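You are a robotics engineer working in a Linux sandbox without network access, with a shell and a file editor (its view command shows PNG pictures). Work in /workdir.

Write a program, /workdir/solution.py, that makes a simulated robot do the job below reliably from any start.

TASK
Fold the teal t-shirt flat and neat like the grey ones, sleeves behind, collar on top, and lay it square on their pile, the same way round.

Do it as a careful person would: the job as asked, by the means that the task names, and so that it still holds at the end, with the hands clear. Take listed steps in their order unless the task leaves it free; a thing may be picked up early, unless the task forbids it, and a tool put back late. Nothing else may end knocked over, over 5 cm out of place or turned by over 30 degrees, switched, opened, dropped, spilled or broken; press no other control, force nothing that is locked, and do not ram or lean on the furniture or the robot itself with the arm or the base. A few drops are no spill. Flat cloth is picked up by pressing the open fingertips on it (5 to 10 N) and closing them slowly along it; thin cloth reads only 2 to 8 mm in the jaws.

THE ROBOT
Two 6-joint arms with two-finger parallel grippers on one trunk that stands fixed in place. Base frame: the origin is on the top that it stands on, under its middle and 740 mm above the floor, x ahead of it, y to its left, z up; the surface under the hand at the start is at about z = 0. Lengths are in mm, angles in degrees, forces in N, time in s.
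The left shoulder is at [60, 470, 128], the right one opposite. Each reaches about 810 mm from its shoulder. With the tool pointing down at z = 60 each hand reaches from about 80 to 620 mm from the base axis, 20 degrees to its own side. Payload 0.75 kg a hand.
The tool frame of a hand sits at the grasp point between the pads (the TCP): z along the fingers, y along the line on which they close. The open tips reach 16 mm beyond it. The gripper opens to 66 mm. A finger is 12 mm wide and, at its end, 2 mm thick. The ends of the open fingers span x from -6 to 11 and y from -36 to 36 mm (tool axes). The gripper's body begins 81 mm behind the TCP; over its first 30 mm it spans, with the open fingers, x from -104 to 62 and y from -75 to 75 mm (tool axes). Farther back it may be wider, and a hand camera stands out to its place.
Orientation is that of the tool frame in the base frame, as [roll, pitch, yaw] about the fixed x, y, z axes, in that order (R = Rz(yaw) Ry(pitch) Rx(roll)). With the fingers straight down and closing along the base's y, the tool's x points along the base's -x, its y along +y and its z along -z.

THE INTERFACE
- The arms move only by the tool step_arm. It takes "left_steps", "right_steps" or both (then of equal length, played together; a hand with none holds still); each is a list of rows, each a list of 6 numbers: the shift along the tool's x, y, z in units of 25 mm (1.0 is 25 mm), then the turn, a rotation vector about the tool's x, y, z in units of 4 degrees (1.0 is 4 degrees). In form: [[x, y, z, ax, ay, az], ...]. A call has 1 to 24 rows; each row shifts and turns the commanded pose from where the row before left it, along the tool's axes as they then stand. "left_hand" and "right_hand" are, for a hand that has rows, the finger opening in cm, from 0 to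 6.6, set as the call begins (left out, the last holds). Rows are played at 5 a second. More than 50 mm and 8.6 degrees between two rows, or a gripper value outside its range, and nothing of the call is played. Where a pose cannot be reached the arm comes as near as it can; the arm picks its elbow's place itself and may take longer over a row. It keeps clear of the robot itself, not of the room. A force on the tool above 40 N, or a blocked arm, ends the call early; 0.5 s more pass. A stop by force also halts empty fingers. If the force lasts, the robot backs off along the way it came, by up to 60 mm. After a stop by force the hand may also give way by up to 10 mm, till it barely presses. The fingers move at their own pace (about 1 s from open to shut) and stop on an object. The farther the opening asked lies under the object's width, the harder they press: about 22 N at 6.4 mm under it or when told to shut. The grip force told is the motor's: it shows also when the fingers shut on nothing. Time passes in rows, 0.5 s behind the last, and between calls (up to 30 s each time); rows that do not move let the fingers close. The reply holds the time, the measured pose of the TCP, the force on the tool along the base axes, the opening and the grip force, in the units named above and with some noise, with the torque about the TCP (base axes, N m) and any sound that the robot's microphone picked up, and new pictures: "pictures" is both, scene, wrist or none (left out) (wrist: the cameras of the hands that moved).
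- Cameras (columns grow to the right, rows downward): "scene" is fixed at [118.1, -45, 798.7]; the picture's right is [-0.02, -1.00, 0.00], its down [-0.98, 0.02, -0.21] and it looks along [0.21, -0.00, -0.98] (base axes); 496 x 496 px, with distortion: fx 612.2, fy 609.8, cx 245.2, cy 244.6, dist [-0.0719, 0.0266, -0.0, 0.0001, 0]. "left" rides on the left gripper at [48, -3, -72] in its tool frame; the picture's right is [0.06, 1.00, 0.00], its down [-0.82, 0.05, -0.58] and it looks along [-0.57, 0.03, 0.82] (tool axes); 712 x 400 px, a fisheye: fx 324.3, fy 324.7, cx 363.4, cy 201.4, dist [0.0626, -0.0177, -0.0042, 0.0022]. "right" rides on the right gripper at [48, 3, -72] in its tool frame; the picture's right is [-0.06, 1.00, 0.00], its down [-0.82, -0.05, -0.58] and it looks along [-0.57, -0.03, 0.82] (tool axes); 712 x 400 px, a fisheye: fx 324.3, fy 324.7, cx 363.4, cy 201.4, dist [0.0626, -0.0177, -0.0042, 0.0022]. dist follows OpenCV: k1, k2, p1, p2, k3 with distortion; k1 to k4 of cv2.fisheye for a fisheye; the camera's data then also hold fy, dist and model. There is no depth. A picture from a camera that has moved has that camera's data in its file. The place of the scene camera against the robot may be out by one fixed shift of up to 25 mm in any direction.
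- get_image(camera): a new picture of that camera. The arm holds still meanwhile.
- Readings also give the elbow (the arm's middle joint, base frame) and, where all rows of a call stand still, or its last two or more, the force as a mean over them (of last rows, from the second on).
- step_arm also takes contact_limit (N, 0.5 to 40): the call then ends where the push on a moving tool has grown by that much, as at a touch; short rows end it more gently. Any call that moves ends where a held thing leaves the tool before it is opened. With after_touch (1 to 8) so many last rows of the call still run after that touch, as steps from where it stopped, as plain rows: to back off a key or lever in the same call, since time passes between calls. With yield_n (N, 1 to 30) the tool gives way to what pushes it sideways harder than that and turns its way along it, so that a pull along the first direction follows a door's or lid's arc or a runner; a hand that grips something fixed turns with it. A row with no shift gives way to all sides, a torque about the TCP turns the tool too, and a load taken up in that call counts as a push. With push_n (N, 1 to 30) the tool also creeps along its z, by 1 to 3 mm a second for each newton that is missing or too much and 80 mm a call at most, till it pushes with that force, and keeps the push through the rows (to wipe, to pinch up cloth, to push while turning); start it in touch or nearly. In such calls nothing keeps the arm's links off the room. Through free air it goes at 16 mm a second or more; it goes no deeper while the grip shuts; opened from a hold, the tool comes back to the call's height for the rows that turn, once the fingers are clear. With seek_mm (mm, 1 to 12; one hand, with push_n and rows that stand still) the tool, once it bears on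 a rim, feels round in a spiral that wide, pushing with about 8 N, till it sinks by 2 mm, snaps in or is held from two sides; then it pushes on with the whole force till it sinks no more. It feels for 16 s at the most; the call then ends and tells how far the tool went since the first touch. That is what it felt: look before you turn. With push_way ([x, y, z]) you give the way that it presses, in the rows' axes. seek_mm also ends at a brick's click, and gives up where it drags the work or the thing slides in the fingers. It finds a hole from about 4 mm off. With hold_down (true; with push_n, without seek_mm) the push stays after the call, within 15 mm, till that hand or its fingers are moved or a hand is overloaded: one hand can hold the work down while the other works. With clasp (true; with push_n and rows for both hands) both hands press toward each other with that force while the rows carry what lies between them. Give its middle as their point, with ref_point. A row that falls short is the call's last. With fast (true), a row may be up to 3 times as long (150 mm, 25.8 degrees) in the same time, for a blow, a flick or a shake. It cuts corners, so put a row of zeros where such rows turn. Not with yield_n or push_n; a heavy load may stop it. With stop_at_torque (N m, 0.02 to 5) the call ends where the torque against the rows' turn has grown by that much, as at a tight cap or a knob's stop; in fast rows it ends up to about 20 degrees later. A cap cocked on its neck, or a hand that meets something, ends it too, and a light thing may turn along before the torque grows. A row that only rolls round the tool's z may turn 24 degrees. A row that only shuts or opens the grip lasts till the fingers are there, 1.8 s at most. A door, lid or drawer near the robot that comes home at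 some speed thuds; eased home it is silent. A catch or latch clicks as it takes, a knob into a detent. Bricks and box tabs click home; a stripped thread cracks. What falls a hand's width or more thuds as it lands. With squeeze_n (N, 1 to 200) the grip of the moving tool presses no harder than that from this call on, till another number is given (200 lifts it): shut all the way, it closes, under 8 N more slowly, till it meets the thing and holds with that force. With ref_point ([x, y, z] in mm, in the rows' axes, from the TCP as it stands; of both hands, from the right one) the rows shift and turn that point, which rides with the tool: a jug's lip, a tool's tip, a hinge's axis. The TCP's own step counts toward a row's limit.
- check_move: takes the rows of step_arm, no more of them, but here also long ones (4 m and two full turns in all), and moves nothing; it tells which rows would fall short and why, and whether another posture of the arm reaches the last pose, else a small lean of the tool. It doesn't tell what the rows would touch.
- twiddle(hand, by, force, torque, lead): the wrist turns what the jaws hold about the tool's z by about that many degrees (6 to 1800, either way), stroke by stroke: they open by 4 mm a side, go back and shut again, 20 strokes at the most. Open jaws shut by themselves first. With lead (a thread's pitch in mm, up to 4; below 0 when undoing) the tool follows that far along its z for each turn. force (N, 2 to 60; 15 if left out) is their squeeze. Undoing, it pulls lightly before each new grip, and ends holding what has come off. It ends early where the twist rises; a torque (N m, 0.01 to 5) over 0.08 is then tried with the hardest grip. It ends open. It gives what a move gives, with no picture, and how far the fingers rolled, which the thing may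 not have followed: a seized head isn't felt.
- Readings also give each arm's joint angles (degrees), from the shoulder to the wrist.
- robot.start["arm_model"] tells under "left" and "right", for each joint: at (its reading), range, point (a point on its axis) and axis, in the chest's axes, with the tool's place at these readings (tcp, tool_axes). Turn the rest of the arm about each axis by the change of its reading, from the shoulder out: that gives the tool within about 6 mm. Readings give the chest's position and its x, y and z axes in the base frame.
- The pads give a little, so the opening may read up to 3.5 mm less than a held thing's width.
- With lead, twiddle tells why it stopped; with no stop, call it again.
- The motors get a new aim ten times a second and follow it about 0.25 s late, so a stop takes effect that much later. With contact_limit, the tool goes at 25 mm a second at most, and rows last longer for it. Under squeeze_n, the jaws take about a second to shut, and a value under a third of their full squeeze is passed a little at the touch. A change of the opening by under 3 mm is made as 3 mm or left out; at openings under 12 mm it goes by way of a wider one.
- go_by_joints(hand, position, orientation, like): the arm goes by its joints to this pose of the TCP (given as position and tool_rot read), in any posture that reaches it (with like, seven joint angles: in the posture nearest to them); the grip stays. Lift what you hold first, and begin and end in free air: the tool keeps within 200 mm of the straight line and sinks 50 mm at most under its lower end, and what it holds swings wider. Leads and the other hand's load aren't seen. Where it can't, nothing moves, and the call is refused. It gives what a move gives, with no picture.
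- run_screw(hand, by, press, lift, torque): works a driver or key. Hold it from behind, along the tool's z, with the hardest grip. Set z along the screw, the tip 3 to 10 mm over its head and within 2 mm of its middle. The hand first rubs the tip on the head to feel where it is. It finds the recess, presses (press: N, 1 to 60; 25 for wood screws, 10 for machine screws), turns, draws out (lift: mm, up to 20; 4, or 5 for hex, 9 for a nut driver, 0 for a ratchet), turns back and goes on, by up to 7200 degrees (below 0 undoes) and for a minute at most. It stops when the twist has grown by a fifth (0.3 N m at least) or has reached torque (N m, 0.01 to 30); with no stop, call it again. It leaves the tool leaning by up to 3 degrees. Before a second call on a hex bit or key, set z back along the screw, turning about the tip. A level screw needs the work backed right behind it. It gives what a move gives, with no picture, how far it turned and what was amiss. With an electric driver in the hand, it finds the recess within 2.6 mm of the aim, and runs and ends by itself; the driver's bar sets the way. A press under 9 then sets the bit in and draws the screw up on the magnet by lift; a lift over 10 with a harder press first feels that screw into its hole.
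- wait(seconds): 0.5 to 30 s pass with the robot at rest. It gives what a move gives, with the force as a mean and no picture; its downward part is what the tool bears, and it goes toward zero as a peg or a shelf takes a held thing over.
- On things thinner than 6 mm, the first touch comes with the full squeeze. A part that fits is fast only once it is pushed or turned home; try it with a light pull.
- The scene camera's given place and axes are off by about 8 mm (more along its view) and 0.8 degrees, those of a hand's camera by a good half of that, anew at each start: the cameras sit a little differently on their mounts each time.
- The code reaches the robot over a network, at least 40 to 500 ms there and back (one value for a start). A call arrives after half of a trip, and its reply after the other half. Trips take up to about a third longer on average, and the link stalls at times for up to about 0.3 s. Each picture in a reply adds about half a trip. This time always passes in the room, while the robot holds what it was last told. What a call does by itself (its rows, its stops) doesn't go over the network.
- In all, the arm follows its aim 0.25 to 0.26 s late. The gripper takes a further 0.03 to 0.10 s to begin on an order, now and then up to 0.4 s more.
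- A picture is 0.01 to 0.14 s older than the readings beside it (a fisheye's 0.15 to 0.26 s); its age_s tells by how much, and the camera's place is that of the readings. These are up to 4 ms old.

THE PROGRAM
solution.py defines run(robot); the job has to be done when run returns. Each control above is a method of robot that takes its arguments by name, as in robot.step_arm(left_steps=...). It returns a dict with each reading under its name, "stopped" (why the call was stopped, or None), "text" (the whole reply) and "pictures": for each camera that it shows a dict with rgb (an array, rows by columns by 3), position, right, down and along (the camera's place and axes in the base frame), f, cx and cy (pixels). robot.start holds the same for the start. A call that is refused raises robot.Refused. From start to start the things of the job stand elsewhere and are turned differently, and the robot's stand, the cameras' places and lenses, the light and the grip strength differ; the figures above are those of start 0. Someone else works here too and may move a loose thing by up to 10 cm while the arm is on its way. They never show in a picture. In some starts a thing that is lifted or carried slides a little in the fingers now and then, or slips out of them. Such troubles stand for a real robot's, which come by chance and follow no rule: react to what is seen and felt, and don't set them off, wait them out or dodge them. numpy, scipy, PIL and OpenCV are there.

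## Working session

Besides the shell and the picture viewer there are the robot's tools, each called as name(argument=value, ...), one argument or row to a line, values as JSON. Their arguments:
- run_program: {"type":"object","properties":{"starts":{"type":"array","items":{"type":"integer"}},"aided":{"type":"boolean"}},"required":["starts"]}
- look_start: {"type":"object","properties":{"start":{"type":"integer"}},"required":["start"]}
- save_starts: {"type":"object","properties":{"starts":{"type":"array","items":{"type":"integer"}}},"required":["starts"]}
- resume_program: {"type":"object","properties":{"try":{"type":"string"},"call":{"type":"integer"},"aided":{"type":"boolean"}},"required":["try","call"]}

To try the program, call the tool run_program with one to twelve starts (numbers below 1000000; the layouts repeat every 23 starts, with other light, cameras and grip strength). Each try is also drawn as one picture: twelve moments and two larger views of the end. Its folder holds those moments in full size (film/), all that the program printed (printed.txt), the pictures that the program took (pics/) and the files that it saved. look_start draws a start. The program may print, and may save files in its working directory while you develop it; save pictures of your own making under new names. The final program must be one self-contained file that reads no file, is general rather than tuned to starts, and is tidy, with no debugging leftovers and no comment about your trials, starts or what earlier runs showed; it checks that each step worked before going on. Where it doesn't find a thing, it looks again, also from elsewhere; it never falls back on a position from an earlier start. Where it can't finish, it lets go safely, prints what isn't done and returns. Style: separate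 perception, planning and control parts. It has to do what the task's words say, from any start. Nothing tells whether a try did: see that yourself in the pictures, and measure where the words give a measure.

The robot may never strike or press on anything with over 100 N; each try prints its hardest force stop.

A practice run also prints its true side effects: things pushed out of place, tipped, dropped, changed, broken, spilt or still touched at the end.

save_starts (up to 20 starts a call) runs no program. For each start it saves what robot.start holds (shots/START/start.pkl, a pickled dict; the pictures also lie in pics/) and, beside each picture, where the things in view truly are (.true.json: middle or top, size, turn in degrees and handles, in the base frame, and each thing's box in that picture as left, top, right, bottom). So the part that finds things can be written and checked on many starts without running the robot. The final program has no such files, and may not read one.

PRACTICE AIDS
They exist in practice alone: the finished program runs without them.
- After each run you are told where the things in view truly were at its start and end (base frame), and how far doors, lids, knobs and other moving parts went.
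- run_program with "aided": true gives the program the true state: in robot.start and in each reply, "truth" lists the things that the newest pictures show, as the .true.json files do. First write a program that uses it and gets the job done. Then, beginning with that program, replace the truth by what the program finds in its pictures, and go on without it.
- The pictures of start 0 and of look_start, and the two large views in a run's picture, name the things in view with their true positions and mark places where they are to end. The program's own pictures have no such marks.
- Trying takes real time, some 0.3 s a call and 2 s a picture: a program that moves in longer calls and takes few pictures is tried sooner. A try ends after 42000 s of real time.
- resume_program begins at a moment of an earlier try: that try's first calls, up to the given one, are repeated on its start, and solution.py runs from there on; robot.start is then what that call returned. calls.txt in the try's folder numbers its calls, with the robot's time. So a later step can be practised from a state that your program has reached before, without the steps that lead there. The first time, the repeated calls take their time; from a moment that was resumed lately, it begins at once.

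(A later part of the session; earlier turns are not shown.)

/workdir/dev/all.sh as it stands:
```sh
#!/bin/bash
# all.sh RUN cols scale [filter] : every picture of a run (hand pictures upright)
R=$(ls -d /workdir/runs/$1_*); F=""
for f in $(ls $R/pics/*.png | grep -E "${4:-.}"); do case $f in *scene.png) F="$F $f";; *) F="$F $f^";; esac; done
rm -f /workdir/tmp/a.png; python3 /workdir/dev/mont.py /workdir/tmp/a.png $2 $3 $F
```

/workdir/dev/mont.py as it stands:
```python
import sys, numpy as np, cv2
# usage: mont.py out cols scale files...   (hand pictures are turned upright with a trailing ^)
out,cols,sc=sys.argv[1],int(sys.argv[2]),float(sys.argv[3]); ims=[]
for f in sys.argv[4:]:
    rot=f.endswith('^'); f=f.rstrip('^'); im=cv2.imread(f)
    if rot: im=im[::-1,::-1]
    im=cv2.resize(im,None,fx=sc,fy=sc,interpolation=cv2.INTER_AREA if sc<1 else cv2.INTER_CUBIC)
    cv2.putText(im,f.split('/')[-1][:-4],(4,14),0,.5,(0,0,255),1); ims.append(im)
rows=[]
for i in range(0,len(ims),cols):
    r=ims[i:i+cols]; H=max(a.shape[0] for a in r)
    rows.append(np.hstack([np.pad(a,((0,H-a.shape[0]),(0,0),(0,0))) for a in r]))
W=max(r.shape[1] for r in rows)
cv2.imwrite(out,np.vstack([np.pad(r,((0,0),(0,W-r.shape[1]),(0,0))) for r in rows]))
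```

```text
    r tip=[ 263. -224.    9.] e=[ 0. -1. -0.] r=[-0.3  0.3  0.1] w=335 F=[1. 0. 2.] gap=26.1 gf=0.0
[68] press t=129.0 rt=1960 stop=None
    l tip=[233. -33.   2.] e=[ 1. -2. -7.] r=[-0.6 -0.3 -0.5] w=537 F=[-1.  2. 16.] gap=26.4 gf=0.8
    r tip=[ 266. -220.    2.] e=[ 3.  3. -7.] r=[ 0.5 -0.5  0.2] w=333 F=[-2. -4. 23.] gap=24.8 gf=0.1
[69] close t=134.8 rt=2022 stop=None
    l tip=[233. -34.   2.] e=[ 1. -3. -7.] r=[-0.7 -0.3 -0.5] w=537 F=[-2.  2. 16.] gap=5.6 gf=5.4
    r tip=[ 266. -217.    3.] e=[ 3.  6. -6.] r=[ 1.1 -0.7  0.5] w=334 F=[ 0.  1. 16.] gap=5.9 gf=3.0
[70] lift t=136.3 rt=2040 stop=None
    l tip=[230. -23.  19.] e=[ -2.   7. -32.] r=[ 2.3  0.7 -0.5] w=541 F=[ 1. -2. -3.] gap=4.3 gf=2.4
    r tip=[ 256. -231.   34.] e=[ -7.  -7. -16.] r=[-1.1  1.1  0.3] w=338 F=[-0.  1. -2.] gap=2.0 gf=21.9
PINCH gap=2.6 f=12 n left u=130 tilt=0 Fz=16.3 15.6 dt=5.8 close 5.6 5.4 lift 4.3 2.4 None
PINCH gap=2.6 f=12 n right u=130 tilt=0 Fz=22.9 16.3 dt=5.8 close 5.9 3.0 lift 2.0 21.9 None
[71] down t=137.6 rt=2052 stop=None
    l tip=[232. -32.  28.] e=[ 1. -1. 16.] r=[ 0.9  0.2 -0.5] w=546 F=[-3.  6.  0.] gap=4.3 gf=2.6
    r tip=[ 262. -225.   18.] e=[-0. -2.  6.] r=[-0.8  0.8  0.2] w=339 F=[-2. -2.  1.] gap=2.0 gf=22.2
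[72] open t=139.5 rt=2063 stop=None
    l tip=[232. -32.  28.] e=[ 1. -1. 16.] r=[ 0.8  0.2 -0.5] w=546 F=[-0. -1.  0.] gap=26.1 gf=0.1
    r tip=[ 263. -225.   18.] e=[-0. -2.  6.] r=[-0.8  0.7  0.2] w=339 F=[-2. -2.  1.] gap=26.1 gf=0.1
[73] up t=140.5 rt=2064 stop=None
    l tip=[232. -30.  42.] e=[  0.  -0. -13.] r=[ 2.   0.6 -0.5] w=552 F=[-1. -0. -2.] gap=26.1 gf=0.1
    r tip=[ 263. -225.   48.] e=[ 0. -1. -7.] r=[-1.2  1.1  0.2] w=352 F=[ 0.  0. -3.] gap=26.1 gf=0.1

start 4: the program ran to its end; ended at 126 s after 73 calls; force stops 0; side effects: none; picture: runs/030_start4/film.png
truly, at the start (base frame, mm): teal t-shirt middle [327.0, -57.0, 2.0], its own corners (two of the hem, then the upper outer ends) [[592.0, -232.0, 2.0], [581.0, 132.0, 3.0], [193.0, 213.0, 3.0], [208.0, -335.0, 3.0]], the middle of its top edge [103.0, -64.0, 2.0], 100% lying open; folded grey t-shirt middle [430.0, 408.0, 31.0], turned 91.0 degrees; folded grey t-shirt middle [422.0, 403.0, 10.0], turned 89.0 degrees
truly, at the end (base frame, mm): teal t-shirt middle [344.0, -53.0, 6.0], its own corners (two of the hem, then the upper outer ends) [[575.0, -229.0, 2.0], [570.0, 115.0, 13.0], [237.0, 179.0, 1.0], [243.0, -289.0, 1.0]], the middle of its top edge [141.0, -36.0, 2.0], 84% lying open; folded grey t-shirt middle [422.0, 403.0, 10.0], turned 89.0 degrees; folded grey t-shirt middle [430.0, 408.0, 31.0], turned 91.0 degrees
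=[ 1.7  1.  -0.4] w=454 F=[ 1. -0. -2.] gap=40.5 gf=0.0
    r tip=[ 235. -126.   41.] e=[  0.  -6. -14.] r=[-1.5  0.7 -0.1] w=412 F=[-0.  0. -2.] gap=40.3 gf=0.2
[65] over t=110.1 rt=1663 stop=None
    l tip=[231.   3.  42.] e=[ 0.  3. -3.] r=[ 0.7  0.3 -0.4] w=517 F=[-2.  4. -1.] gap=26.6 gf=0.2
    r tip=[ 238. -196.   39.] e=[ 2. -0. -6.] r=[-1.   0.8  0.4] w=355 F=[ 2.  4. -1.] gap=26.2 gf=0.0
[66] low t=111.5 rt=1664 stop=None
    l tip=[233.  -2.  16.] e=[ 2. -2.  2.] r=[ 0.3  0.1 -0.3] w=514 F=[-0.  0.  2.] gap=26.6 gf=0.2
    r tip=[ 239. -195.   15.] e=[2. 0. 1.] r=[-0.   0.1  0.5] w=344 F=[1. 0. 2.] gap=26.2 gf=0.0
[67] settle t=112.5 rt=1671 stop=None
    l tip=[232.   0.   9.] e=[ 1.  0. -0.] r=[ 0.3  0.1 -0.2] w=511 F=[ 0. -1.  1.] gap=26.6 gf=0.1
    r tip=[ 238. -196.    9.] e=[ 1. -1.  0.] r=[-0.   0.2  0.5] w=341 F=[ 1. -0.  1.] gap=26.2 gf=0.1
[68] press t=114.2 rt=1701 stop=None
    l tip=[233.  -4.   5.] e=[ 2. -3. -4.] r=[-0.8 -0.3 -0.2] w=510 F=[-1.  2. 15.] gap=25.8 gf=0.1
    r tip=[ 240. -193.    3.] e=[ 3.  2. -6.] r=[ 1.  -0.4  0.5] w=339 F=[-2. -3. 22.] gap=25.6 gf=0.1
[69] close t=120.1 rt=1827 stop=None
    l tip=[233.  -7.   5.] e=[ 2. -6. -4.] r=[-1.5 -0.5 -0.2] w=510 F=[ 1. -4. 15.] gap=7.5 gf=3.8
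    r tip=[ 239. -191.    3.] e=[ 2.  4. -6.] r=[ 1.3 -0.8  0.4] w=339 F=[ 0.  2. 18.] gap=6.4 gf=3.1
[70] lift t=122.1 rt=1856 stop=None
    l tip=[227.  10.  22.] e=[ -4.  10. -28.] r=[ 2.1  0.7 -0.2] w=509 F=[-0. -2. -2.] gap=3.2 gf=23.2
    r tip=[ 231. -205.   33.] e=[ -6.  -9. -17.] r=[-1.3  0.8  0.5] w=343 F=[ 0.  0. -3.] gap=1.9 gf=24.6
PINCH gap=2.6 f=12 n left u=130 tilt=0 Fz=15.1 15.3 dt=5.9 close 7.5 3.8 lift 3.2 23.2 None
PINCH gap=2.6 f=12 n right u=130 tilt=0 Fz=21.5 18.2 dt=5.9 close 6.4 3.1 lift 1.9 24.6 None
[71] down t=123.3 rt=1871 stop=None
    l tip=[231.  -1.  25.] e=[-0. -1. 13.] r=[ 0.8  0.2 -0.2] w=517 F=[-1.  4. -0.] gap=3.0 gf=23.3
    r tip=[ 236. -196.   18.] e=[-0. -1.  6.] r=[-0.8  0.5  0.6] w=346 F=[-2. -2.  1.] gap=1.9 gf=24.4
[72] open t=124.7 rt=1883 stop=None
    l tip=[231.  -1.  25.] e=[ 0. -1. 13.] r=[ 0.8  0.2 -0.2] w=517 F=[-2.  5.  1.] gap=26.1 gf=0.1
    r tip=[ 237. -195.   18.] e=[-0.  0.  6.] r=[-0.8  0.5  0.6] w=347 F=[-2. -3.  1.] gap=25.9 gf=0.0
[73] up t=125.7 rt=1886 stop=None
    l tip=[231.   1.  40.] e=[ -1.   1. -15.] r=[ 2.2  0.7 -0.2] w=523 F=[-1. -0. -2.] gap=26.1 gf=0.1
    r tip=[ 237. -195.   48.] e=[ 0.  0. -7.] r=[-1.4  0.9  0.5] w=360 F=[-1.  0. -2.] gap=25.9 gf=0.0

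start 5: the program ran to its end; ended at 122 s after 73 calls; force stops 0; side effects: none; picture: runs/030_start5/film.png
truly, at the start (base frame, mm): teal t-shirt middle [343.0, -106.0, 2.0], its own corners (two of the hem, then the upper outer ends) [[628.0, -247.0, 2.0], [572.0, 113.0, 3.0], [176.0, 145.0, 3.0], [260.0, -397.0, 3.0]], the middle of its top edge [122.0, -141.0, 2.0], 100% lying open; folded grey t-shirt middle [430.0, 358.0, 31.0], turned 91.0 degrees; folded grey t-shirt middle [422.0, 353.0, 10.0], turned 89.0 degrees
truly, at the end (base frame, mm): teal t-shirt middle [350.0, -92.0, 7.0], its own corners (two of the hem, then the upper outer ends) [[599.0, -233.0, 12.0], [552.0, 107.0, 10.0], [201.0, 105.0, 1.0], [303.0, -328.0, 2.0]], the middle of its top edge [155.0, -106.0, 2.0], 80% lying open
 15.  42.] e=[ -0.   2. -13.] r=[ 2.2  0.8 -0.2] w=511 F=[-0. -0. -2.] gap=54.9 gf=0.1
    r tip=[ 260. -184.   48.] e=[ 1. -3. -7.] r=[-1.7  1.3  0.3] w=382 F=[ 1. -0. -2.] gap=54.7 gf=0.1
[65] over t=107.7 rt=1614 stop=None
    l tip=[245. -64.  42.] e=[ 4. -2. -3.] r=[ 1.   0.3 -0.3] w=583 F=[-3.  8. -0.] gap=33.9 gf=0.1
    r tip=[ 275. -254.   46.] e=[4. 0. 1.] r=[-0.6  0.6  0.2] w=336 F=[ 3.  2. -1.] gap=33.7 gf=0.0
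[66] low t=109.0 rt=1620 stop=None
    l tip=[245. -64.  17.] e=[ 4. -3.  3.] r=[ 0.4  0.1 -0.1] w=577 F=[ 0. -1.  1.] gap=33.9 gf=0.1
    r tip=[ 273. -253.   18.] e=[2. 2. 4.] r=[-0.  -0.   0.3] w=323 F=[1. 0. 1.] gap=33.7 gf=0.0
[67] settle t=109.9 rt=1633 stop=None
    l tip=[241. -60.   2.] e=[ 0.  1. -7.] r=[ 1.   0.3 -0. ] w=572 F=[ 3. -7.  5.] gap=33.9 gf=0.1
    r tip=[ 272. -254.   10.] e=[1. 0. 1.] r=[-0.  -0.   0.3] w=318 F=[1. 0. 1.] gap=33.7 gf=0.1
[68] press t=111.4 rt=1658 stop=None
    l tip=[241. -60.   2.] e=[ 0.  1. -7.] r=[ 1.   0.3 -0. ] w=572 F=[ 2. -7.  5.] gap=33.9 gf=0.1
    r tip=[ 272. -254.    4.] e=[ 1.  0. -5.] r=[-0.  -0.   0.3] w=316 F=[0. 0. 2.] gap=33.7 gf=0.0
[69] close t=117.1 rt=1776 stop=None
    l tip=[240. -61.   2.] e=[-1.  1. -7.] r=[ 1.   0.3 -0.1] w=572 F=[ 2. -6.  4.] gap=4.0 gf=7.0
    r tip=[ 271. -254.    3.] e=[ 0.  0. -6.] r=[-0.1  0.2  0.3] w=316 F=[-1. -1.  2.] gap=0.0 gf=25.7
[70] lift t=118.4 rt=1802 stop=None
    l tip=[239. -58.  35.] e=[ -2.   3. -15.] r=[ 2.8  0.9 -0.1] w=582 F=[ 0. -0. -2.] gap=3.8 gf=6.9
    r tip=[ 266. -260.   40.] e=[ -4.  -5. -10.] r=[-1.3  1.3  0.3] w=328 F=[-0. -0. -2.] gap=0.0 gf=25.8
PINCH gap=3.4 f=3 n left u=130 tilt=0 Fz=5.2 3.7 dt=5.7 close 4.0 7.0 lift 3.8 6.9 None
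PINCH gap=3.4 f=3 n right u=130 tilt=0 Fz=1.7 1.9 dt=5.7 close 0.0 25.7 lift 0.0 25.8 None
[71] down t=119.5 rt=1816 stop=None
    l tip=[242. -65.  33.] e=[ 1. -4. 21.] r=[ 0.8  0.2 -0.1] w=581 F=[-0. -2.  1.] gap=3.8 gf=6.5
    r tip=[ 274. -250.   22.] e=[ 3.  4. 10.] r=[-0.2  0.2  0.3] w=327 F=[1. 0. 1.] gap=0.0 gf=26.2
[72] open t=120.8 rt=1827 stop=None
    l tip=[241. -64.  29.] e=[ 0. -3. 17.] r=[ 1.   0.3 -0.5] w=580 F=[ 2. -4.  1.] gap=33.8 gf=0.1
    r tip=[ 274. -250.   20.] e=[3. 4. 8.] r=[-0.1  0.1  0.3] w=326 F=[1. 2. 1.] gap=34.1 gf=0.3
[73] up t=121.6 rt=1828 stop=None
    l tip=[241. -60.  41.] e=[  0.   2. -14.] r=[ 2.3  0.8 -0.6] w=583 F=[ 0.  1. -2.] gap=33.8 gf=0.0
    r tip=[ 266. -258.   49.] e=[-5. -4. -6.] r=[-1.   1.   0.3] w=330 F=[-1.  0. -2.] gap=34.1 gf=0.0

start 7: the program ran to its end; ended at 118 s after 73 calls; force stops 0; side effects: none; picture: runs/030_start7/film.png
truly, at the start (base frame, mm): teal t-shirt middle [329.0, -67.0, 2.0], its own corners (two of the hem, then the upper outer ends) [[609.0, -216.0, 2.0], [564.0, 146.0, 3.0], [169.0, 190.0, 3.0], [237.0, -355.0, 3.0]], the middle of its top edge [107.0, -95.0, 2.0], 100% lying open; folded grey t-shirt middle [430.0, 408.0, 31.0], turned 91.0 degrees; folded grey t-shirt middle [422.0, 403.0, 10.0], turned 89.0 degrees
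truly, at the end (base frame, mm): teal t-shirt middle [340.0, -58.0, 6.0], its own corners (two of the hem, then the upper outer ends) [[583.0, -208.0, 2.0], [547.0, 134.0, 3.0], [210.0, 162.0, 1.0], [259.0, -281.0, 2.0]], the middle of its top edge [145.0, -85.0, 2.0], 80% lying open
p=[218.  59.  41.] e=[ -1.   4. -14.] r=[ 2.   0.7 -0.2] w=466 F=[-0. -0. -2.] gap=55.3 gf=0.1
    r tip=[ 243. -144.   43.] e=[ -0.  -5. -12.] r=[-1.4  1.   0.5] w=403 F=[ 0. -0. -3.] gap=54.5 gf=0.1
[65] over t=104.2 rt=1773 stop=None
    l tip=[226. -18.  41.] e=[-2.  1. -4.] r=[ 1.   0.3 -0.3] w=535 F=[-1.  5. -1.] gap=34.4 gf=0.0
    r tip=[ 251. -212.   40.] e=[-1.  1. -5.] r=[-0.8  0.8  0.3] w=350 F=[ 1.  4. -0.] gap=33.6 gf=0.0
[66] low t=105.5 rt=1774 stop=None
    l tip=[228. -20.  15.] e=[-1. -1.  1.] r=[ 0.6  0.1 -0.2] w=530 F=[-0. -0.  2.] gap=34.4 gf=0.1
    r tip=[ 253. -211.   17.] e=[0. 2. 3.] r=[0.2 0.1 0.5] w=340 F=[-1.  1.  1.] gap=33.6 gf=0.0
[67] settle t=106.3 rt=1779 stop=None
    l tip=[228. -19.   9.] e=[-1. -0.  0.] r=[ 0.6  0.1 -0.2] w=528 F=[ 0. -1.  1.] gap=34.4 gf=0.1
    r tip=[ 253. -213.    9.] e=[0. 0. 0.] r=[0.2 0.1 0.5] w=336 F=[1. 0. 1.] gap=33.6 gf=0.0
[68] press t=107.7 rt=1793 stop=None
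    l tip=[228. -19.   1.] e=[-1.  0. -8.] r=[ 0.6  0.1 -0.2] w=527 F=[ 1. -0.  2.] gap=34.4 gf=0.1
    r tip=[ 253. -213.    4.] e=[ 0.  0. -5.] r=[0.2 0.1 0.5] w=334 F=[0. 0. 2.] gap=33.6 gf=0.0
[69] close t=113.3 rt=1891 stop=None
    l tip=[227. -18.  -1.] e=[ -1.   1. -10.] r=[ 0.5  0.3 -0.2] w=526 F=[ 0. -1.  2.] gap=0.2 gf=0.1
    r tip=[ 254. -213.    4.] e=[ 1. -1. -6.] r=[0.1 0.1 0.6] w=334 F=[0. 2. 5.] gap=2.5 gf=8.1
[70] lift t=114.7 rt=1911 stop=None
    l tip=[225. -15.  33.] e=[ -3.   4. -17.] r=[ 2.3  0.9 -0.3] w=535 F=[ 0. -1. -2.] gap=0.2 gf=0.1
    r tip=[ 249. -219.   40.] e=[ -3.  -6. -10.] r=[-1.1  1.1  0.6] w=344 F=[ 1. -0. -2.] gap=2.5 gf=7.4
PINCH gap=3.4 f=3 n left u=130 tilt=0 Fz=1.9 2.0 dt=5.6 close 0.2 0.1 lift 0.2 0.1 None
PINCH gap=3.4 f=3 n right u=130 tilt=0 Fz=2.5 4.6 dt=5.6 close 2.5 8.1 lift 2.5 7.4 None
[71] down t=115.7 rt=1925 stop=None
    l tip=[229. -21.  29.] e=[ 1. -2. 17.] r=[ 0.8  0.4 -0.2] w=535 F=[-1.  2.  0.] gap=0.2 gf=0.0
    r tip=[ 256. -209.   22.] e=[ 3.  4. 10.] r=[0.2 0.1 0.5] w=344 F=[2. 1. 1.] gap=2.5 gf=8.3
[72] open t=116.9 rt=1941 stop=None
    l tip=[229. -20.  27.] e=[ 0. -1. 15.] r=[ 1.   0.5 -0.2] w=535 F=[-2.  4.  1.] gap=34.2 gf=0.1
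    r tip=[ 256. -209.   21.] e=[3. 4. 9.] r=[0.1 0.2 0.5] w=344 F=[ 1. -1.  1.] gap=34.4 gf=0.1
[73] up t=117.7 rt=1951 stop=None
    l tip=[229. -17.  38.] e=[  1.   2. -18.] r=[ 2.4  1.  -0.1] w=540 F=[ 1. -0. -2.] gap=34.2 gf=0.0
    r tip=[ 250. -216.   44.] e=[ -2.  -2. -11.] r=[-1.3  1.2  0.5] w=350 F=[ 0.  0. -2.] gap=34.4 gf=0.1

start 9: the program ran to its end; ended at 112 s after 73 calls; force stops 0; side effects: none; picture: runs/030_start9/film.png
truly, at the start (base frame, mm): teal t-shirt middle [307.0, -28.0, 2.0], its own corners (two of the hem, then the upper outer ends) [[571.0, -204.0, 2.0], [562.0, 161.0, 3.0], [173.0, 243.0, 3.0], [187.0, -306.0, 3.0]], the middle of its top edge [83.0, -34.0, 2.0], 100% lying open; folded grey t-shirt middle [430.0, 458.0, 31.0], turned 91.0 degrees; folded grey t-shirt middle [422.0, 453.0, 10.0], turned 89.0 degrees
truly, at the end (base frame, mm): teal t-shirt middle [318.0, -22.0, 6.0], its own corners (two of the hem, then the upper outer ends) [[553.0, -187.0, 2.0], [546.0, 150.0, 2.0], [207.0, 206.0, 1.0], [239.0, -256.0, 1.0]], the middle of its top edge [116.0, -27.0, 2.0], 82% lying open
 -2.   3. -13.] r=[ 1.6  0.7 -0.3] w=418 F=[-0. -0. -2.] gap=33.6 gf=0.0
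    r tip=[214. -92.  42.] e=[ -0.  -1. -13.] r=[-1.9  0.9  0.5] w=436 F=[-0.  0. -2.] gap=33.6 gf=0.0
[65] over t=97.9 rt=1809 stop=None
    l tip=[211.  33.  41.] e=[-1.  3. -4.] r=[ 0.8  0.1 -0.3] w=483 F=[-1.  4. -1.] gap=25.5 gf=0.1
    r tip=[ 218. -163.   40.] e=[ 2.  3. -5.] r=[-1.1  0.7  0.5] w=373 F=[ 2.  2. -1.] gap=25.5 gf=0.0
[66] low t=99.2 rt=1817 stop=None
    l tip=[212.  29.  14.] e=[ 1. -0.  0.] r=[ 0.4 -0.1 -0.3] w=479 F=[-0. -1.  2.] gap=25.5 gf=0.0
    r tip=[ 219. -162.   16.] e=[2. 3. 2.] r=[-0.1  0.1  0.5] w=362 F=[0. 0. 2.] gap=25.5 gf=0.1
[67] settle t=100.0 rt=1829 stop=None
    l tip=[212.  30.   9.] e=[ 0.  1. -0.] r=[ 0.4 -0.1 -0.3] w=477 F=[ 0. -0.  2.] gap=25.5 gf=0.0
    r tip=[ 217. -166.    9.] e=[ 0. -0.  0.] r=[-0.1  0.1  0.5] w=356 F=[0. 0. 2.] gap=25.5 gf=0.0
[68] press t=101.4 rt=1850 stop=None
    l tip=[212.  29.   1.] e=[ 1. -1. -8.] r=[-0.1 -0.3 -0.3] w=475 F=[ 0.  0. 10.] gap=25.8 gf=0.6
    r tip=[ 217. -166.    1.] e=[ 0. -0. -8.] r=[0.1 0.1 0.5] w=353 F=[-0. -0.  7.] gap=25.5 gf=0.2
[69] close t=107.0 rt=1949 stop=None
    l tip=[212.  28.   1.] e=[ 1. -1. -8.] r=[-0.1 -0.3 -0.3] w=475 F=[ 0. -0. 10.] gap=6.9 gf=3.1
    r tip=[ 217. -166.    1.] e=[ 0. -0. -8.] r=[0.1 0.1 0.5] w=353 F=[ 0. -2. 10.] gap=2.1 gf=26.0
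[70] lift t=108.5 rt=1971 stop=None
    l tip=[209.  36.  29.] e=[ -2.   6. -21.] r=[ 1.9  0.4 -0.3] w=481 F=[ 0. -1. -2.] gap=3.0 gf=25.4
    r tip=[ 213. -171.   37.] e=[ -3.  -5. -13.] r=[-1.6  1.   0.6] w=365 F=[ 0.  0. -3.] gap=2.1 gf=26.3
PINCH gap=2.6 f=6 n left u=130 tilt=0 Fz=10.4 9.9 dt=5.6 close 6.9 3.1 lift 3.0 25.4 None
PINCH gap=2.6 f=6 n right u=130 tilt=0 Fz=7.0 9.8 dt=5.6 close 2.1 26.0 lift 2.1 26.3 None
[71] down t=109.5 rt=1982 stop=None
    l tip=[212.  30.  23.] e=[ 0.  0. 11.] r=[ 1.2  0.2 -0.3] w=483 F=[-1.  4. -0.] gap=3.0 gf=25.3
    r tip=[ 218. -162.   22.] e=[ 1.  3. 10.] r=[-0.5  0.4  0.5] w=365 F=[-1. -0.  2.] gap=2.1 gf=26.0
[72] open t=110.7 rt=1991 stop=None
    l tip=[212.  29.  24.] e=[ 1. -1. 12.] r=[ 1.   0.1 -0.3] w=483 F=[-1.  3.  1.] gap=26.1 gf=0.1
    r tip=[ 218. -162.   21.] e=[1. 3. 9.] r=[-0.6  0.4  0.5] w=365 F=[-1. -2.  1.] gap=26.1 gf=0.1
[73] up t=111.5 rt=1993 stop=None
    l tip=[211.  30.  42.] e=[ -0.   1. -13.] r=[ 2.   0.5 -0.3] w=490 F=[ 1. -0. -2.] gap=26.1 gf=0.1
    r tip=[ 214. -168.   45.] e=[ -2.  -2. -10.] r=[-1.5  1.   0.6] w=371 F=[ 0. -0. -3.] gap=26.1 gf=0.0

start 10: the program ran to its end; ended at 115 s after 73 calls; force stops 0; side effects: none; picture: runs/030_start10/film.png
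truly, at the start (base frame, mm): teal t-shirt middle [296.0, -45.0, 2.0], its own corners (two of the hem, then the upper outer ends) [[599.0, -139.0, 2.0], [488.0, 208.0, 3.0], [92.0, 178.0, 2.0], [260.0, -345.0, 3.0]], the middle of its top edge [83.0, -113.0, 2.0], 100% lying open; folded grey t-shirt middle [430.0, 408.0, 31.0], turned 91.0 degrees; folded grey t-shirt middle [422.0, 403.0, 10.0], turned 89.0 degrees
truly, at the end (base frame, mm): teal t-shirt middle [309.0, -28.0, 6.0], its own corners (two of the hem, then the upper outer ends) [[583.0, -134.0, 2.0], [484.0, 169.0, 2.0], [136.0, 185.0, 4.0], [272.0, -278.0, 1.0]], the middle of its top edge [125.0, -72.0, 2.0], 82% lying open
.   2. -12.] r=[ 1.7  0.4 -0.5] w=451 F=[ 0.  0. -3.] gap=26.1 gf=0.0
    r tip=[ 225. -132.   46.] e=[ 0. -1. -9.] r=[-1.8  0.8  0.2] w=407 F=[-1. -0. -2.] gap=26.1 gf=0.1
[65] over t=101.3 rt=1530 stop=None
    l tip=[187. -14.  43.] e=[-2.  2. -2.] r=[ 0.8  0.2 -0.2] w=521 F=[-2.  4. -0.] gap=40.2 gf=0.1
    r tip=[ 250. -198.   43.] e=[ 2.  4. -2.] r=[-1.1  0.7  0.1] w=361 F=[ 1.  3. -1.] gap=40.2 gf=0.0
[66] low t=102.6 rt=1532 stop=None
    l tip=[188. -18.  17.] e=[-1. -2.  3.] r=[ 0.3  0.1 -0.2] w=517 F=[ 1. -1.  1.] gap=40.2 gf=0.1
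    r tip=[ 250. -198.   19.] e=[2. 4. 5.] r=[-0.2  0.1  0.2] w=350 F=[0. 1. 1.] gap=40.2 gf=0.1
[67] settle t=103.4 rt=1538 stop=None
    l tip=[188. -17.   9.] e=[-1. -1.  0.] r=[ 0.3  0.1 -0.1] w=514 F=[ 0. -0.  1.] gap=40.2 gf=0.0
    r tip=[ 248. -201.    9.] e=[-0.  1.  0.] r=[-0.1  0.1  0.2] w=343 F=[0. 0. 2.] gap=40.2 gf=0.0
[68] press t=104.8 rt=1559 stop=None
    l tip=[188. -18.   1.] e=[-0. -2. -8.] r=[-0.1  0.  -0.2] w=512 F=[-0.  0.  8.] gap=39.7 gf=0.1
    r tip=[ 249. -200.    2.] e=[ 1.  2. -7.] r=[ 0.2 -0.1  0.3] w=341 F=[-1. -1. 10.] gap=39.7 gf=0.0
[69] close t=110.4 rt=1678 stop=None
    l tip=[188. -18.   0.] e=[-0. -2. -9.] r=[-0.3 -0.1 -0.2] w=511 F=[-0. -2.  6.] gap=4.2 gf=7.1
    r tip=[ 249. -198.    1.] e=[ 1.  4. -8.] r=[ 0.5 -0.3  0.3] w=341 F=[-0.  1. 14.] gap=3.5 gf=21.8
[70] lift t=111.8 rt=1707 stop=None
    l tip=[187. -10.  29.] e=[ -2.   6. -21.] r=[ 1.9  0.5 -0.2] w=517 F=[ 0. -2. -3.] gap=4.2 gf=7.3
    r tip=[ 243. -207.   38.] e=[ -5.  -5. -12.] r=[-1.2  1.   0.2] w=349 F=[ 0.  2. -4.] gap=3.5 gf=22.0
PINCH gap=4.0 f=6 n left u=130 tilt=0 Fz=7.7 6.2 dt=5.6 close 4.2 7.1 lift 4.2 7.3 None
PINCH gap=4.0 f=6 n right u=130 tilt=0 Fz=10.3 13.5 dt=5.6 close 3.5 21.8 lift 3.5 22.0 None
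[71] down t=112.9 rt=1725 stop=None
    l tip=[189. -15.  26.] e=[ 1.  1. 14.] r=[ 0.9  0.2 -0.2] w=518 F=[-1.  4.  0.] gap=4.0 gf=7.3
    r tip=[ 250. -200.   21.] e=[2. 2. 9.] r=[-0.4  0.4  0.1] w=349 F=[ 0. -0.  2.] gap=3.5 gf=22.2
[72] open t=114.1 rt=1739 stop=None
    l tip=[190. -17.  26.] e=[ 2. -1. 14.] r=[ 0.9  0.1 -0.2] w=520 F=[-2.  4. -1.] gap=40.0 gf=0.0
    r tip=[ 250. -201.   20.] e=[3. 2. 8.] r=[-0.4  0.4  0.1] w=349 F=[-1. -1.  1.] gap=39.5 gf=0.0
[73] up t=114.9 rt=1740 stop=None
    l tip=[189. -14.  39.] e=[  0.   1. -16.] r=[ 2.5  0.6 -0.2] w=526 F=[-0. -0. -2.] gap=40.0 gf=0.1
    r tip=[ 247. -205.   45.] e=[ -1.  -3. -10.] r=[-1.3  1.   0.1] w=356 F=[ 1. -0. -2.] gap=39.5 gf=0.1

start 11: the program ran to its end; ended at 129 s after 73 calls; force stops 0; side effects: none; picture: runs/030_start11/film.png
truly, at the start (base frame, mm): teal t-shirt middle [319.0, -80.0, 2.0], its own corners (two of the hem, then the upper outer ends) [[572.0, -271.0, 2.0], [585.0, 93.0, 3.0], [202.0, 199.0, 3.0], [183.0, -350.0, 3.0]], the middle of its top edge [95.0, -72.0, 2.0], 100% lying open; folded grey t-shirt middle [430.0, 408.0, 31.0], turned 91.0 degrees; folded grey t-shirt middle [422.0, 403.0, 10.0], turned 89.0 degrees
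truly, at the end (base frame, mm): teal t-shirt middle [325.0, -76.0, 6.0], its own corners (two of the hem, then the upper outer ends) [[555.0, -262.0, 2.0], [563.0, 78.0, 10.0], [224.0, 160.0, 2.0], [210.0, -295.0, 1.0]], the middle of its top edge [125.0, -57.0, 2.0], 83% lying open
   0. -13.] r=[ 1.7  0.6 -0.4] w=470 F=[ 0. -1. -2.] gap=39.8 gf=0.1
    r tip=[ 222. -142.   41.] e=[ -1.  -5. -14.] r=[-1.4  0.7  0.2] w=393 F=[ 0.  1. -2.] gap=39.4 gf=0.0
[65] over t=112.9 rt=1600 stop=None
    l tip=[228. -18.  44.] e=[ 1. -1. -1.] r=[ 0.7  0.2 -0.5] w=535 F=[-1.  4. -1.] gap=54.7 gf=0.1
    r tip=[ 220. -213.   40.] e=[-0. -1. -5.] r=[-0.7  0.4  0.1] w=332 F=[ 1.  3. -1.] gap=54.7 gf=0.1
[66] low t=114.4 rt=1604 stop=None
    l tip=[229. -20.  16.] e=[ 2. -4.  2.] r=[ 0.3 -0.  -0.5] w=530 F=[-0.  0.  2.] gap=54.7 gf=0.0
    r tip=[ 220. -211.   15.] e=[0. 0. 1.] r=[-0.   0.1  0.3] w=322 F=[ 1. -0.  1.] gap=54.7 gf=0.0
[67] settle t=115.4 rt=1618 stop=None
    l tip=[228. -17.   7.] e=[ 1. -0. -2.] r=[ 0.5  0.1 -0.5] w=525 F=[-0. -2.  1.] gap=54.7 gf=0.1
    r tip=[ 220. -212.    9.] e=[ 0. -0.  0.] r=[0.1 0.  0.4] w=319 F=[ 0. -0.  1.] gap=54.7 gf=0.1
[68] press t=117.1 rt=1641 stop=None
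    l tip=[229. -19.   2.] e=[ 2. -2. -7.] r=[-0.4 -0.2 -0.5] w=524 F=[-0.  2.  8.] gap=54.4 gf=0.0
    r tip=[ 222. -209.    5.] e=[ 1.  2. -4.] r=[ 0.7 -0.4  0.5] w=318 F=[-2. -3. 17.] gap=54.1 gf=0.1
[69] close t=123.0 rt=1777 stop=None
    l tip=[229. -20.   2.] e=[ 2. -4. -7.] r=[-0.7 -0.4 -0.4] w=523 F=[-0. -1.  7.] gap=5.4 gf=5.0
    r tip=[ 223. -207.    5.] e=[ 2.  4. -4.] r=[ 1.2 -0.6  0.1] w=318 F=[ 0.  1. 16.] gap=7.1 gf=4.7
[70] lift t=124.9 rt=1820 stop=None
    l tip=[223. -11.  27.] e=[ -4.   5. -23.] r=[ 1.8  0.5 -0.7] w=528 F=[ 1. -4. -2.] gap=5.1 gf=4.0
    r tip=[ 215. -218.   38.] e=[ -5.  -6. -12.] r=[-0.6  0.5  0.2] w=324 F=[ 0.  4. -2.] gap=3.7 gf=32.5
PINCH gap=5.5 f=8 n left u=130 tilt=0 Fz=8.2 7.0 dt=5.9 close 5.4 5.0 lift 5.1 4.0 None
PINCH gap=5.5 f=8 n right u=130 tilt=0 Fz=16.9 15.9 dt=5.9 close 7.1 4.7 lift 3.7 32.5 None
[71] down t=126.2 rt=1840 stop=None
    l tip=[226. -16.  26.] e=[-1.  0. 14.] r=[ 1.   0.2 -0.6] w=530 F=[-2.  3. -0.] gap=5.1 gf=4.2
    r tip=[ 220. -210.   19.] e=[0. 1. 7.] r=[-0.1  0.3  0.4] w=324 F=[-1. -0.  2.] gap=3.7 gf=33.0
[72] open t=127.9 rt=1859 stop=None
    l tip=[227. -16.  25.] e=[ 0.  0. 13.] r=[ 1.   0.2 -0.5] w=530 F=[-1.  6.  0.] gap=54.4 gf=0.1
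    r tip=[ 221. -210.   19.] e=[1. 1. 7.] r=[-0.1  0.2  0.4] w=324 F=[ 0. -1.  2.] gap=55.1 gf=0.0
[73] up t=129.0 rt=1859 stop=None
    l tip=[227. -15.  40.] e=[ -0.   1. -15.] r=[ 2.4  0.7 -0.5] w=538 F=[ 1. -1. -2.] gap=54.4 gf=0.0
    r tip=[ 220. -213.   47.] e=[-0. -2. -8.] r=[-1.1  0.7  0.3] w=336 F=[ 1.  1. -2.] gap=55.1 gf=0.1

start 12: the program ran to its end; ended at 123 s after 73 calls; force stops 0; side effects: none; picture: runs/030_start12/film.png
truly, at the start (base frame, mm): teal t-shirt middle [334.0, -126.0, 2.0], its own corners (two of the hem, then the upper outer ends) [[613.0, -277.0, 2.0], [571.0, 85.0, 3.0], [177.0, 132.0, 3.0], [240.0, -413.0, 3.0]], the middle of its top edge [111.0, -152.0, 2.0], 100% lying open; folded grey t-shirt middle [430.0, 358.0, 31.0], turned 91.0 degrees; folded grey t-shirt middle [422.0, 353.0, 10.0], turned 89.0 degrees
truly, at the end (base frame, mm): teal t-shirt middle [342.0, -111.0, 7.0], its own corners (two of the hem, then the upper outer ends) [[585.0, -275.0, 2.0], [557.0, 82.0, 3.0], [194.0, 90.0, 1.0], [279.0, -344.0, 2.0]], the middle of its top edge [146.0, -114.0, 2.0], 81% lying open
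9.] e=[  0.   4. -16.] r=[ 1.6 -0.1  0.1] w=518 F=[ 0. -2. -2.] gap=54.9 gf=0.0
    r tip=[ 245. -200.   47.] e=[-2. -3. -8.] r=[-0.6  0.  -0. ] w=356 F=[ 1. -1. -2.] gap=54.9 gf=0.1
[65] over t=109.5 rt=1763 stop=None
    l tip=[235. -77.  45.] e=[2. 1. 0.] r=[-0.1 -0.5 -0.1] w=586 F=[-0. -1.  0.] gap=33.9 gf=0.0
    r tip=[ 254. -270.   44.] e=[-2.  2. -1.] r=[-0.3  0.2  0.1] w=309 F=[ 2.  3. -0.] gap=33.9 gf=0.0
[66] low t=110.7 rt=1768 stop=None
    l tip=[236. -78.  17.] e=[ 3. -1.  3.] r=[-0.2 -0.6 -0.2] w=584 F=[-1.  3.  2.] gap=33.9 gf=0.1
    r tip=[ 256. -269.   18.] e=[0. 2. 4.] r=[ 0.5 -0.5  0.2] w=298 F=[0. 0. 2.] gap=33.9 gf=0.0
[67] settle t=111.4 rt=1778 stop=None
    l tip=[235. -78.   7.] e=[ 1. -0. -2.] r=[-0.2 -0.6 -0.3] w=581 F=[ 1. -2.  1.] gap=33.9 gf=0.1
    r tip=[ 256. -271.    8.] e=[ 1.  0. -1.] r=[ 0.5 -0.5  0.2] w=293 F=[-0.  0.  2.] gap=33.9 gf=0.0
[68] press t=112.8 rt=1803 stop=None
    l tip=[235. -79.   3.] e=[ 1. -2. -6.] r=[-0.7 -0.8 -0.2] w=580 F=[ 1. -2. 11.] gap=33.9 gf=0.2
    r tip=[ 256. -271.    4.] e=[ 0.  0. -5.] r=[ 0.5 -0.5  0.2] w=292 F=[0. 1. 2.] gap=33.9 gf=0.1
[69] close t=118.3 rt=1917 stop=None
    l tip=[234. -80.   3.] e=[ 1. -2. -6.] r=[-0.9 -0.6  0.1] w=580 F=[ 1. -3.  9.] gap=3.2 gf=33.0
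    r tip=[ 257. -271.    3.] e=[ 1. -0. -6.] r=[ 0.6 -0.7  0. ] w=291 F=[-1. -0.  3.] gap=2.6 gf=4.3
[70] lift t=119.7 rt=1943 stop=None
    l tip=[231. -74.  28.] e=[ -2.   3. -22.] r=[ 1.  -0.2 -0.1] w=581 F=[ 2. -6. -1.] gap=3.2 gf=32.8
    r tip=[ 252. -275.   43.] e=[-3. -4. -7.] r=[-0.5  0.3 -0.1] w=305 F=[ 0.  1. -3.] gap=2.6 gf=3.8
PINCH gap=3.4 f=3 n left u=130 tilt=0 Fz=10.8 9.0 dt=5.5 close 3.2 33.0 lift 3.2 32.8 None
PINCH gap=3.4 f=3 n right u=130 tilt=0 Fz=1.7 2.9 dt=5.5 close 2.6 4.3 lift 2.6 3.8 None
[71] down t=120.7 rt=1959 stop=None
    l tip=[232. -78.  26.] e=[-1. -0. 14.] r=[-0.1 -0.5 -0.1] w=584 F=[-2.  7. -1.] gap=3.2 gf=32.9
    r tip=[ 259. -268.   20.] e=[3. 3. 8.] r=[ 0.5 -0.6 -0.1] w=301 F=[-0. -1.  1.] gap=2.5 gf=3.7
[72] open t=122.4 rt=1975 stop=None
    l tip=[232. -78.  28.] e=[-1. -1. 16.] r=[-0.2 -0.5 -0.2] w=585 F=[-0.  0.  0.] gap=34.2 gf=0.0
    r tip=[ 259. -268.   19.] e=[3. 3. 7.] r=[ 0.4 -0.5 -0.1] w=301 F=[-2. -1.  0.] gap=33.5 gf=0.0
[73] up t=123.2 rt=1977 stop=None
    l tip=[233. -76.  38.] e=[  0.   1. -17.] r=[ 1.1  0.  -0.1] w=583 F=[ 3. -9.  1.] gap=34.2 gf=0.1
    r tip=[ 254. -274.   48.] e=[-2. -3. -7.] r=[-0.3  0.2 -0.1] w=309 F=[ 0.  1. -2.] gap=33.5 gf=0.0

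start 13: the program ran to its end; ended at 117 s after 73 calls; force stops 0; side effects: none; picture: runs/030_start13/film.png
truly, at the start (base frame, mm): teal t-shirt middle [319.0, -33.0, 2.0], its own corners (two of the hem, then the upper outer ends) [[577.0, -217.0, 2.0], [580.0, 147.0, 3.0], [194.0, 242.0, 3.0], [190.0, -306.0, 3.0]], the middle of its top edge [95.0, -31.0, 2.0], 100% lying open; folded grey t-shirt middle [430.0, 408.0, 31.0], turned 91.0 degrees; folded grey t-shirt middle [422.0, 403.0, 10.0], turned 89.0 degrees
truly, at the end (base frame, mm): teal t-shirt middle [330.0, -24.0, 6.0], its own corners (two of the hem, then the upper outer ends) [[561.0, -200.0, 12.0], [565.0, 131.0, 2.0], [229.0, 216.0, 1.0], [247.0, -255.0, 3.0]], the middle of its top edge [135.0, -15.0, 2.0], 82% lying open; folded grey t-shirt middle [422.0, 403.0, 10.0], turned 89.0 degrees; folded grey t-shirt middle [430.0, 408.0, 31.0], turned 91.0 degrees
[  0.  -0. -11.] r=[ 1.  -0.3  0.3] w=427 F=[ 1. -0. -2.] gap=25.8 gf=0.0
    r tip=[227. -93.  44.] e=[  3.  -1. -11.] r=[-1.3 -0.3 -0. ] w=437 F=[-0.  1. -2.] gap=25.8 gf=0.2
[65] over t=104.2 rt=1708 stop=None
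    l tip=[226.  26.  43.] e=[-0. -2. -2.] r=[-0.  -0.8 -0.3] w=491 F=[-2.  4.  0.] gap=39.8 gf=0.1
    r tip=[ 226. -163.   42.] e=[ 2.  4. -3.] r=[-0.4 -0.4 -0.2] w=373 F=[ 1.  4. -1.] gap=39.8 gf=0.1
[66] low t=105.4 rt=1711 stop=None
    l tip=[227.  22.  18.] e=[ 1. -5.  4.] r=[-0.3 -0.9 -0.3] w=487 F=[-0.  0.  2.] gap=39.8 gf=0.1
    r tip=[ 225. -162.   17.] e=[1. 4. 3.] r=[ 0.7 -0.9 -0.2] w=361 F=[1. 1. 1.] gap=39.8 gf=0.0
[67] settle t=106.1 rt=1720 stop=None
    l tip=[225.  27.   8.] e=[-1. -1. -1.] r=[-0.2 -0.8 -0.3] w=481 F=[0. 0. 1.] gap=39.8 gf=0.0
    r tip=[ 224. -166.   10.] e=[-1.  1.  1.] r=[ 0.7 -0.9 -0.2] w=355 F=[-0.  0.  2.] gap=39.8 gf=0.1
[68] press t=107.5 rt=1744 stop=None
    l tip=[226.  26.   3.] e=[ 0. -2. -6.] r=[-0.8 -1.  -0.3] w=479 F=[-0.  1. 12.] gap=40.3 gf=1.0
    r tip=[ 224. -165.    4.] e=[-0.  2. -5.] r=[ 1.  -1.  -0.2] w=353 F=[-2. -1. 15.] gap=40.3 gf=1.7
[69] close t=113.0 rt=1868 stop=None
    l tip=[228.  25.   3.] e=[ 2. -3. -6.] r=[-1.1 -1.2 -0.2] w=479 F=[ 0. -0.  8.] gap=4.5 gf=8.6
    r tip=[ 226. -164.    4.] e=[ 1.  3. -5.] r=[ 1.3 -1.3  0.2] w=353 F=[-1. -1. 12.] gap=3.9 gf=5.4
[70] lift t=114.2 rt=1890 stop=None
    l tip=[220.  34.  28.] e=[ -5.   6. -22.] r=[ 0.7 -0.4 -0.6] w=481 F=[-0. -4. -2.] gap=4.5 gf=8.0
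    r tip=[ 219. -173.   36.] e=[ -4.  -6. -14.] r=[-0.2 -0.3  0.1] w=359 F=[ 0.  4. -2.] gap=4.2 gf=5.8
PINCH gap=4.0 f=6 n left u=130 tilt=0 Fz=11.7 8.4 dt=5.5 close 4.5 8.6 lift 4.5 8.0 None
PINCH gap=4.0 f=6 n right u=130 tilt=0 Fz=15.2 11.8 dt=5.5 close 3.9 5.4 lift 4.2 5.8 None
[71] down t=115.2 rt=1909 stop=None
    l tip=[225.  28.  25.] e=[-0. -0. 13.] r=[ 0.1 -0.6 -0.5] w=485 F=[-2.  2.  1.] gap=4.2 gf=7.0
    r tip=[ 223. -166.   20.] e=[-1.  1.  8.] r=[ 0.4 -0.5  0.2] w=359 F=[-2. -0.  1.] gap=3.4 gf=3.9
[72] open t=116.3 rt=1921 stop=None
    l tip=[229.  29.  24.] e=[ 3.  1. 12.] r=[ 0.1 -0.5  0. ] w=485 F=[-1.  3.  0.] gap=40.0 gf=0.1
    r tip=[ 224. -167.   18.] e=[-0.  0.  6.] r=[ 0.2 -0.5  0.2] w=359 F=[-2. -2.  1.] gap=40.3 gf=0.0
[73] up t=117.1 rt=1923 stop=None
    l tip=[228.  30.  41.] e=[  3.   2. -14.] r=[1.5 0.  0.1] w=493 F=[-0. -1. -3.] gap=40.0 gf=0.1
    r tip=[ 223. -170.   48.] e=[-1. -2. -8.] r=[-0.7 -0.   0.2] w=370 F=[-0. -0. -2.] gap=40.3 gf=0.0
```

```bash
cd /workdir; python3 - <<'E'
import glob,re,collections
D=collections.defaultdict(list)
for f in sorted(glob.glob('runs/030*/printed.txt')):
    s=f.split('start')[1].split('/')[0]
    for l in open(f):
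        m=re.match(r'PINCH gap=(\S+) f=(\S+) (\S+) (\S+) u=(\S+) tilt=(\S+) Fz=(\S+) (\S+) dt=(\S+) close (\S+) (\S+) lift (\S+) (\S+) (.*)',l)
        if m:
            g=m.groups(); D[g[:3]].append(f"{g[11]}/{float(g[12]):.0f}"+('' if float(g[7])>4.5 else f'(F{float(g[7]):.0f})')+('!' if g[13]!='None' else '')+(f't{g[5]}' if int(g[5])>8 else ''))
for k,v in sorted(D.items()): print(k,' '.join(sorted(v)))
E
```

```text
('2.6', '12', 'n') 0.0/26! 0.0/6! 1.2/33 1.7/16! 1.9/19 1.9/25 2.0/22 2.0/32 2.0/33 2.1/16 2.1/26 2.2/13 2.3/22 2.4/5 3.0/27 3.0/4 3.2/21 3.2/23 3.2/29! 3.3/24 3.3/26 3.4/20 4.3/2 4.6/6
('2.6', '6', 'n') 0.0/20 1.4/25 1.9/20(F4)t22 2.0/33 2.1/22 2.1/26 2.3/15 2.3/9 2.8/22 2.8/27 2.9/25 3.0/22 3.0/25 3.0/31 3.0/31 3.0/32 3.4/31 3.7/5 4.6/6 4.6/8 4.8/5 4.8/9 6.1/2
('3.4', '3', 'n') 0.0/17(F2) 0.0/26(F2) 0.2/0(F2) 2.0/32 2.1/22 2.3/20(F4) 2.5/7 2.6/4(F3) 3.0/22(F4) 3.0/32 3.0/32(F3) 3.1/22 3.2/33 3.4/11(F3) 3.4/33 3.4/5(F4) 3.6/4(F2) 3.6/6(F2) 3.8/7(F4) 3.8/8 3.8/9 4.2/5(F2) 5.0/3(F3) 6.5/4
('4.0', '12', 'n') 3.0/33t15 3.1/22 3.4/20 3.4/25 3.5/6t24 3.6/10 3.6/22 3.6/27 3.6/4 3.6/6 3.7/10 3.7/11 3.7/12 3.8/25 3.9/26 3.9/26 3.9/9t9 4.0/12 4.0/22 4.1/7 4.2/7 4.5/4 4.7/5 5.3/6
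('4.0', '6', 'n') 3.0/20 3.2/33 3.2/33 3.2/33(F4)t14 3.3/32 3.4/22 3.4/25 3.4/33 3.4/4 3.5/22 3.5/25 3.7/10 3.8/11 4.0/6 4.0/7 4.1/8 4.2/6 4.2/7 4.3/7 4.5/8 5.1/5 5.1/5
('4.0', '8', 'push') 2.6/32 2.9/22 3.0/33 3.1/27 3.2/33 3.2/8t9 3.4/25 3.6/12 3.6/22 3.6/25 3.6/26 3.6/9 3.7/11 3.7/25 3.7/8 3.8/22 3.8/7 4.0/8 4.0/8 4.1/9 4.2/5 4.2/5 4.2/7 4.3/33
('4.0', '8', 'slow') 2.3/5 2.9/25t16 3.0/33 3.1/27 3.2/32 3.2/33 3.3/22t15 3.4/20 3.4/20 3.4/22 3.5/33 3.6/7 3.7/13 3.7/18 3.7/6 3.8/8(F4) 4.0/7 4.1/11 4.2/5 4.2/5 4.2/7 4.4/5 4.8/4 5.0/4
('5.5', '8', 'n') 3.1/22 3.4/20 3.4/21 3.4/24 3.4/26 3.4/27 3.4/27 3.6/22 3.7/32 3.7/32 3.8/33 3.9/26 4.0/22 4.0/33 4.0/8 4.2/20 4.2/26 4.2/33 4.3/6 4.4/32 4.8/22 5.1/4 5.5/8 6.3/5
```

```bash
cd /workdir; for r in 021 010 011; do echo "== $r"; sed -n '/^def run/,$p' runs/${r}_start13/solution.py; done; grep TRUTH runs/021_start13/printed.txt | cut -c1-200; ls runs/021_start13/pics | grep png | tr '\n' ' '; dev/all.sh 021 4 0.6 scene; grep "PINCH.*push" runs/030_start[01]/printed.txt | cut -c20-
```

```text
== 021
def run(robot):
    b=Bot(robot)
    D=150; c=A(241,-20)
    l,r=across(c,90,0,D,0,25)
    b.cmd={'left':(b.meas('left')[0]-A(0,0,7),l[1]),'right':(b.meas('right')[0]-A(0,0,7),r[1])}
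    P=lambda y,z,lean=0:across(A(241,y),90,z,D,0,25,-lean)
    seq(b,'lift',[P(-45,90),P(-80,175)],step=30,pictures='both')
    seq(b,'over',[P(80,175,20)],step=45,pictures='both')
    seq(b,'lay',[P(195,45,35),P(210,26,35)],step=30,pictures='both')
    b.still(HANDS,2,'open',left_hand=2.5,right_hand=2.5)
    seq(b,'up',[P(215,80,35),(T([400,400,220],tool(-90)),T([300,-250,260],tool(0)))],pictures='both')
== 010
def run(robot):
    b=Bot(robot)
    D=150; c=A(241,-20)
    l,r=across(c,90,0,D,0,25)
    b.go('pre',left=[(A(250,250,200),tool(-20)),(A(c[0]-D/2,c[1],100),l[1])],right=[(A(380,-250,200),tool(-20)),(A(c[0]+D/2,c[1],100),r[1])])
    b.pinch({'left':(c-A(D/2,0),l[1]),'right':(c+A(D/2,0),r[1])},gap=3.6)
    seq(b,'lift',[across(c,90,130,D,0,25)],step=25,pictures='both',squeeze_n=30,left_hand=0,right_hand=0)
    seq(b,'lift',[across(c+A(10,0),85,275,D,0,25)],step=25,pictures='both')
    seq(b,'turn',[across(A(230,30),45,285,D,5,20),across(A(170,30),0,285,D,10,20)],step=25,turn=6,hold=2,pictures='both')
    seq(b,'lay1',[across(A(180,30),0,250,D,10,20,5),across(A(295,30),0,135,D,10,20,15)],step=20,pictures='both')
    seq(b,'lay2',[across(A(400,30),0,35,D,10,20,20),across(A(420,30),0,24,D,10,20,20)],step=20)
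    b.still(HANDS,2,'open',left_hand=2.5,right_hand=2.5)
    seq(b,'up',[across(A(435,30),0,70,D,10,20,20),(T([400,400,220],tool(-90)),T([400,-350,220],tool(-90)))],pictures='both')
== 011
def run(robot):
    b=Bot(robot)
    g=A(418,112)
    b.pinch({'left':(g,tool(-90))},gap=4.0,zt=14)
    P=tow(g,39,A(540,488),39,k=.25); print(P.round())
    way=[T([p[0],p[1],min(75,30+15*i)],tool(-90+p[2]-39)) for i,p in enumerate(P)]
    def snap():
        b.pic('right'); b.truth(b.r.get_image(camera='scene'))
    b.go('view',right=look('right',[400,330,30],420,75,35))
    for i in range(0,24,6):
        b.go('tow',left=way[i+1:i+7],step=15,pictures='both'); b.pic('right'); b.truth()
    b.go('down',left=T([543,490,58],tool(-90)),step=10)
    b.still(['left'],2,'open',left_hand=2.5)
    b.go('up',left=[T([555,495,100],tool(-90)),look('left',[430,408,50],330,0,85)],pictures='both'); b.pic('right'); b.truth()
   TRUTH {'centre': [224, -73, 69], 'top_z': 183, 'own_corners': [[266, 62, 2], [188, 53, 2], [254, -57, 1], [222, -76, 12]], 'lies_open': 0.3, 'neck': [236, -195, 2]}
   TRUTH {'centre': [226, 60, 74], 'top_z': 187, 'own_corners': [[280, 98, 2], [206, 102, 2], [246, 34, 5], [230, 45, 23]], 'lies_open': 0.19, 'neck': [235, -38, 2]}
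040_left.png 040_right.png 040_scene.png 041_left.png 041_right.png 041_scene.png 042_left.png 042_right.png 042_scene.png nted.txt:PINCH gap=4.0 f=8 push left u=370 tilt=0 Fz=8.2 9.3 dt=7.1 close 4.2 5.8 lift 4.2 5.1 None
nted.txt:PINCH gap=4.0 f=8 push right u=370 tilt=0 Fz=2.8 9.5 dt=7.1 close 3.8 21.4 lift 3.6 21.9 None
nted.txt:PINCH gap=4.0 f=8 push left u=130 tilt=0 Fz=12.8 9.1 dt=7.1 close 4.2 7.1 lift 3.8 6.7 None
nted.txt:PINCH gap=4.0 f=8 push right u=130 tilt=0 Fz=14.8 9.1 dt=7.1 close 4.2 7.2 lift 4.2 7.0 None
```

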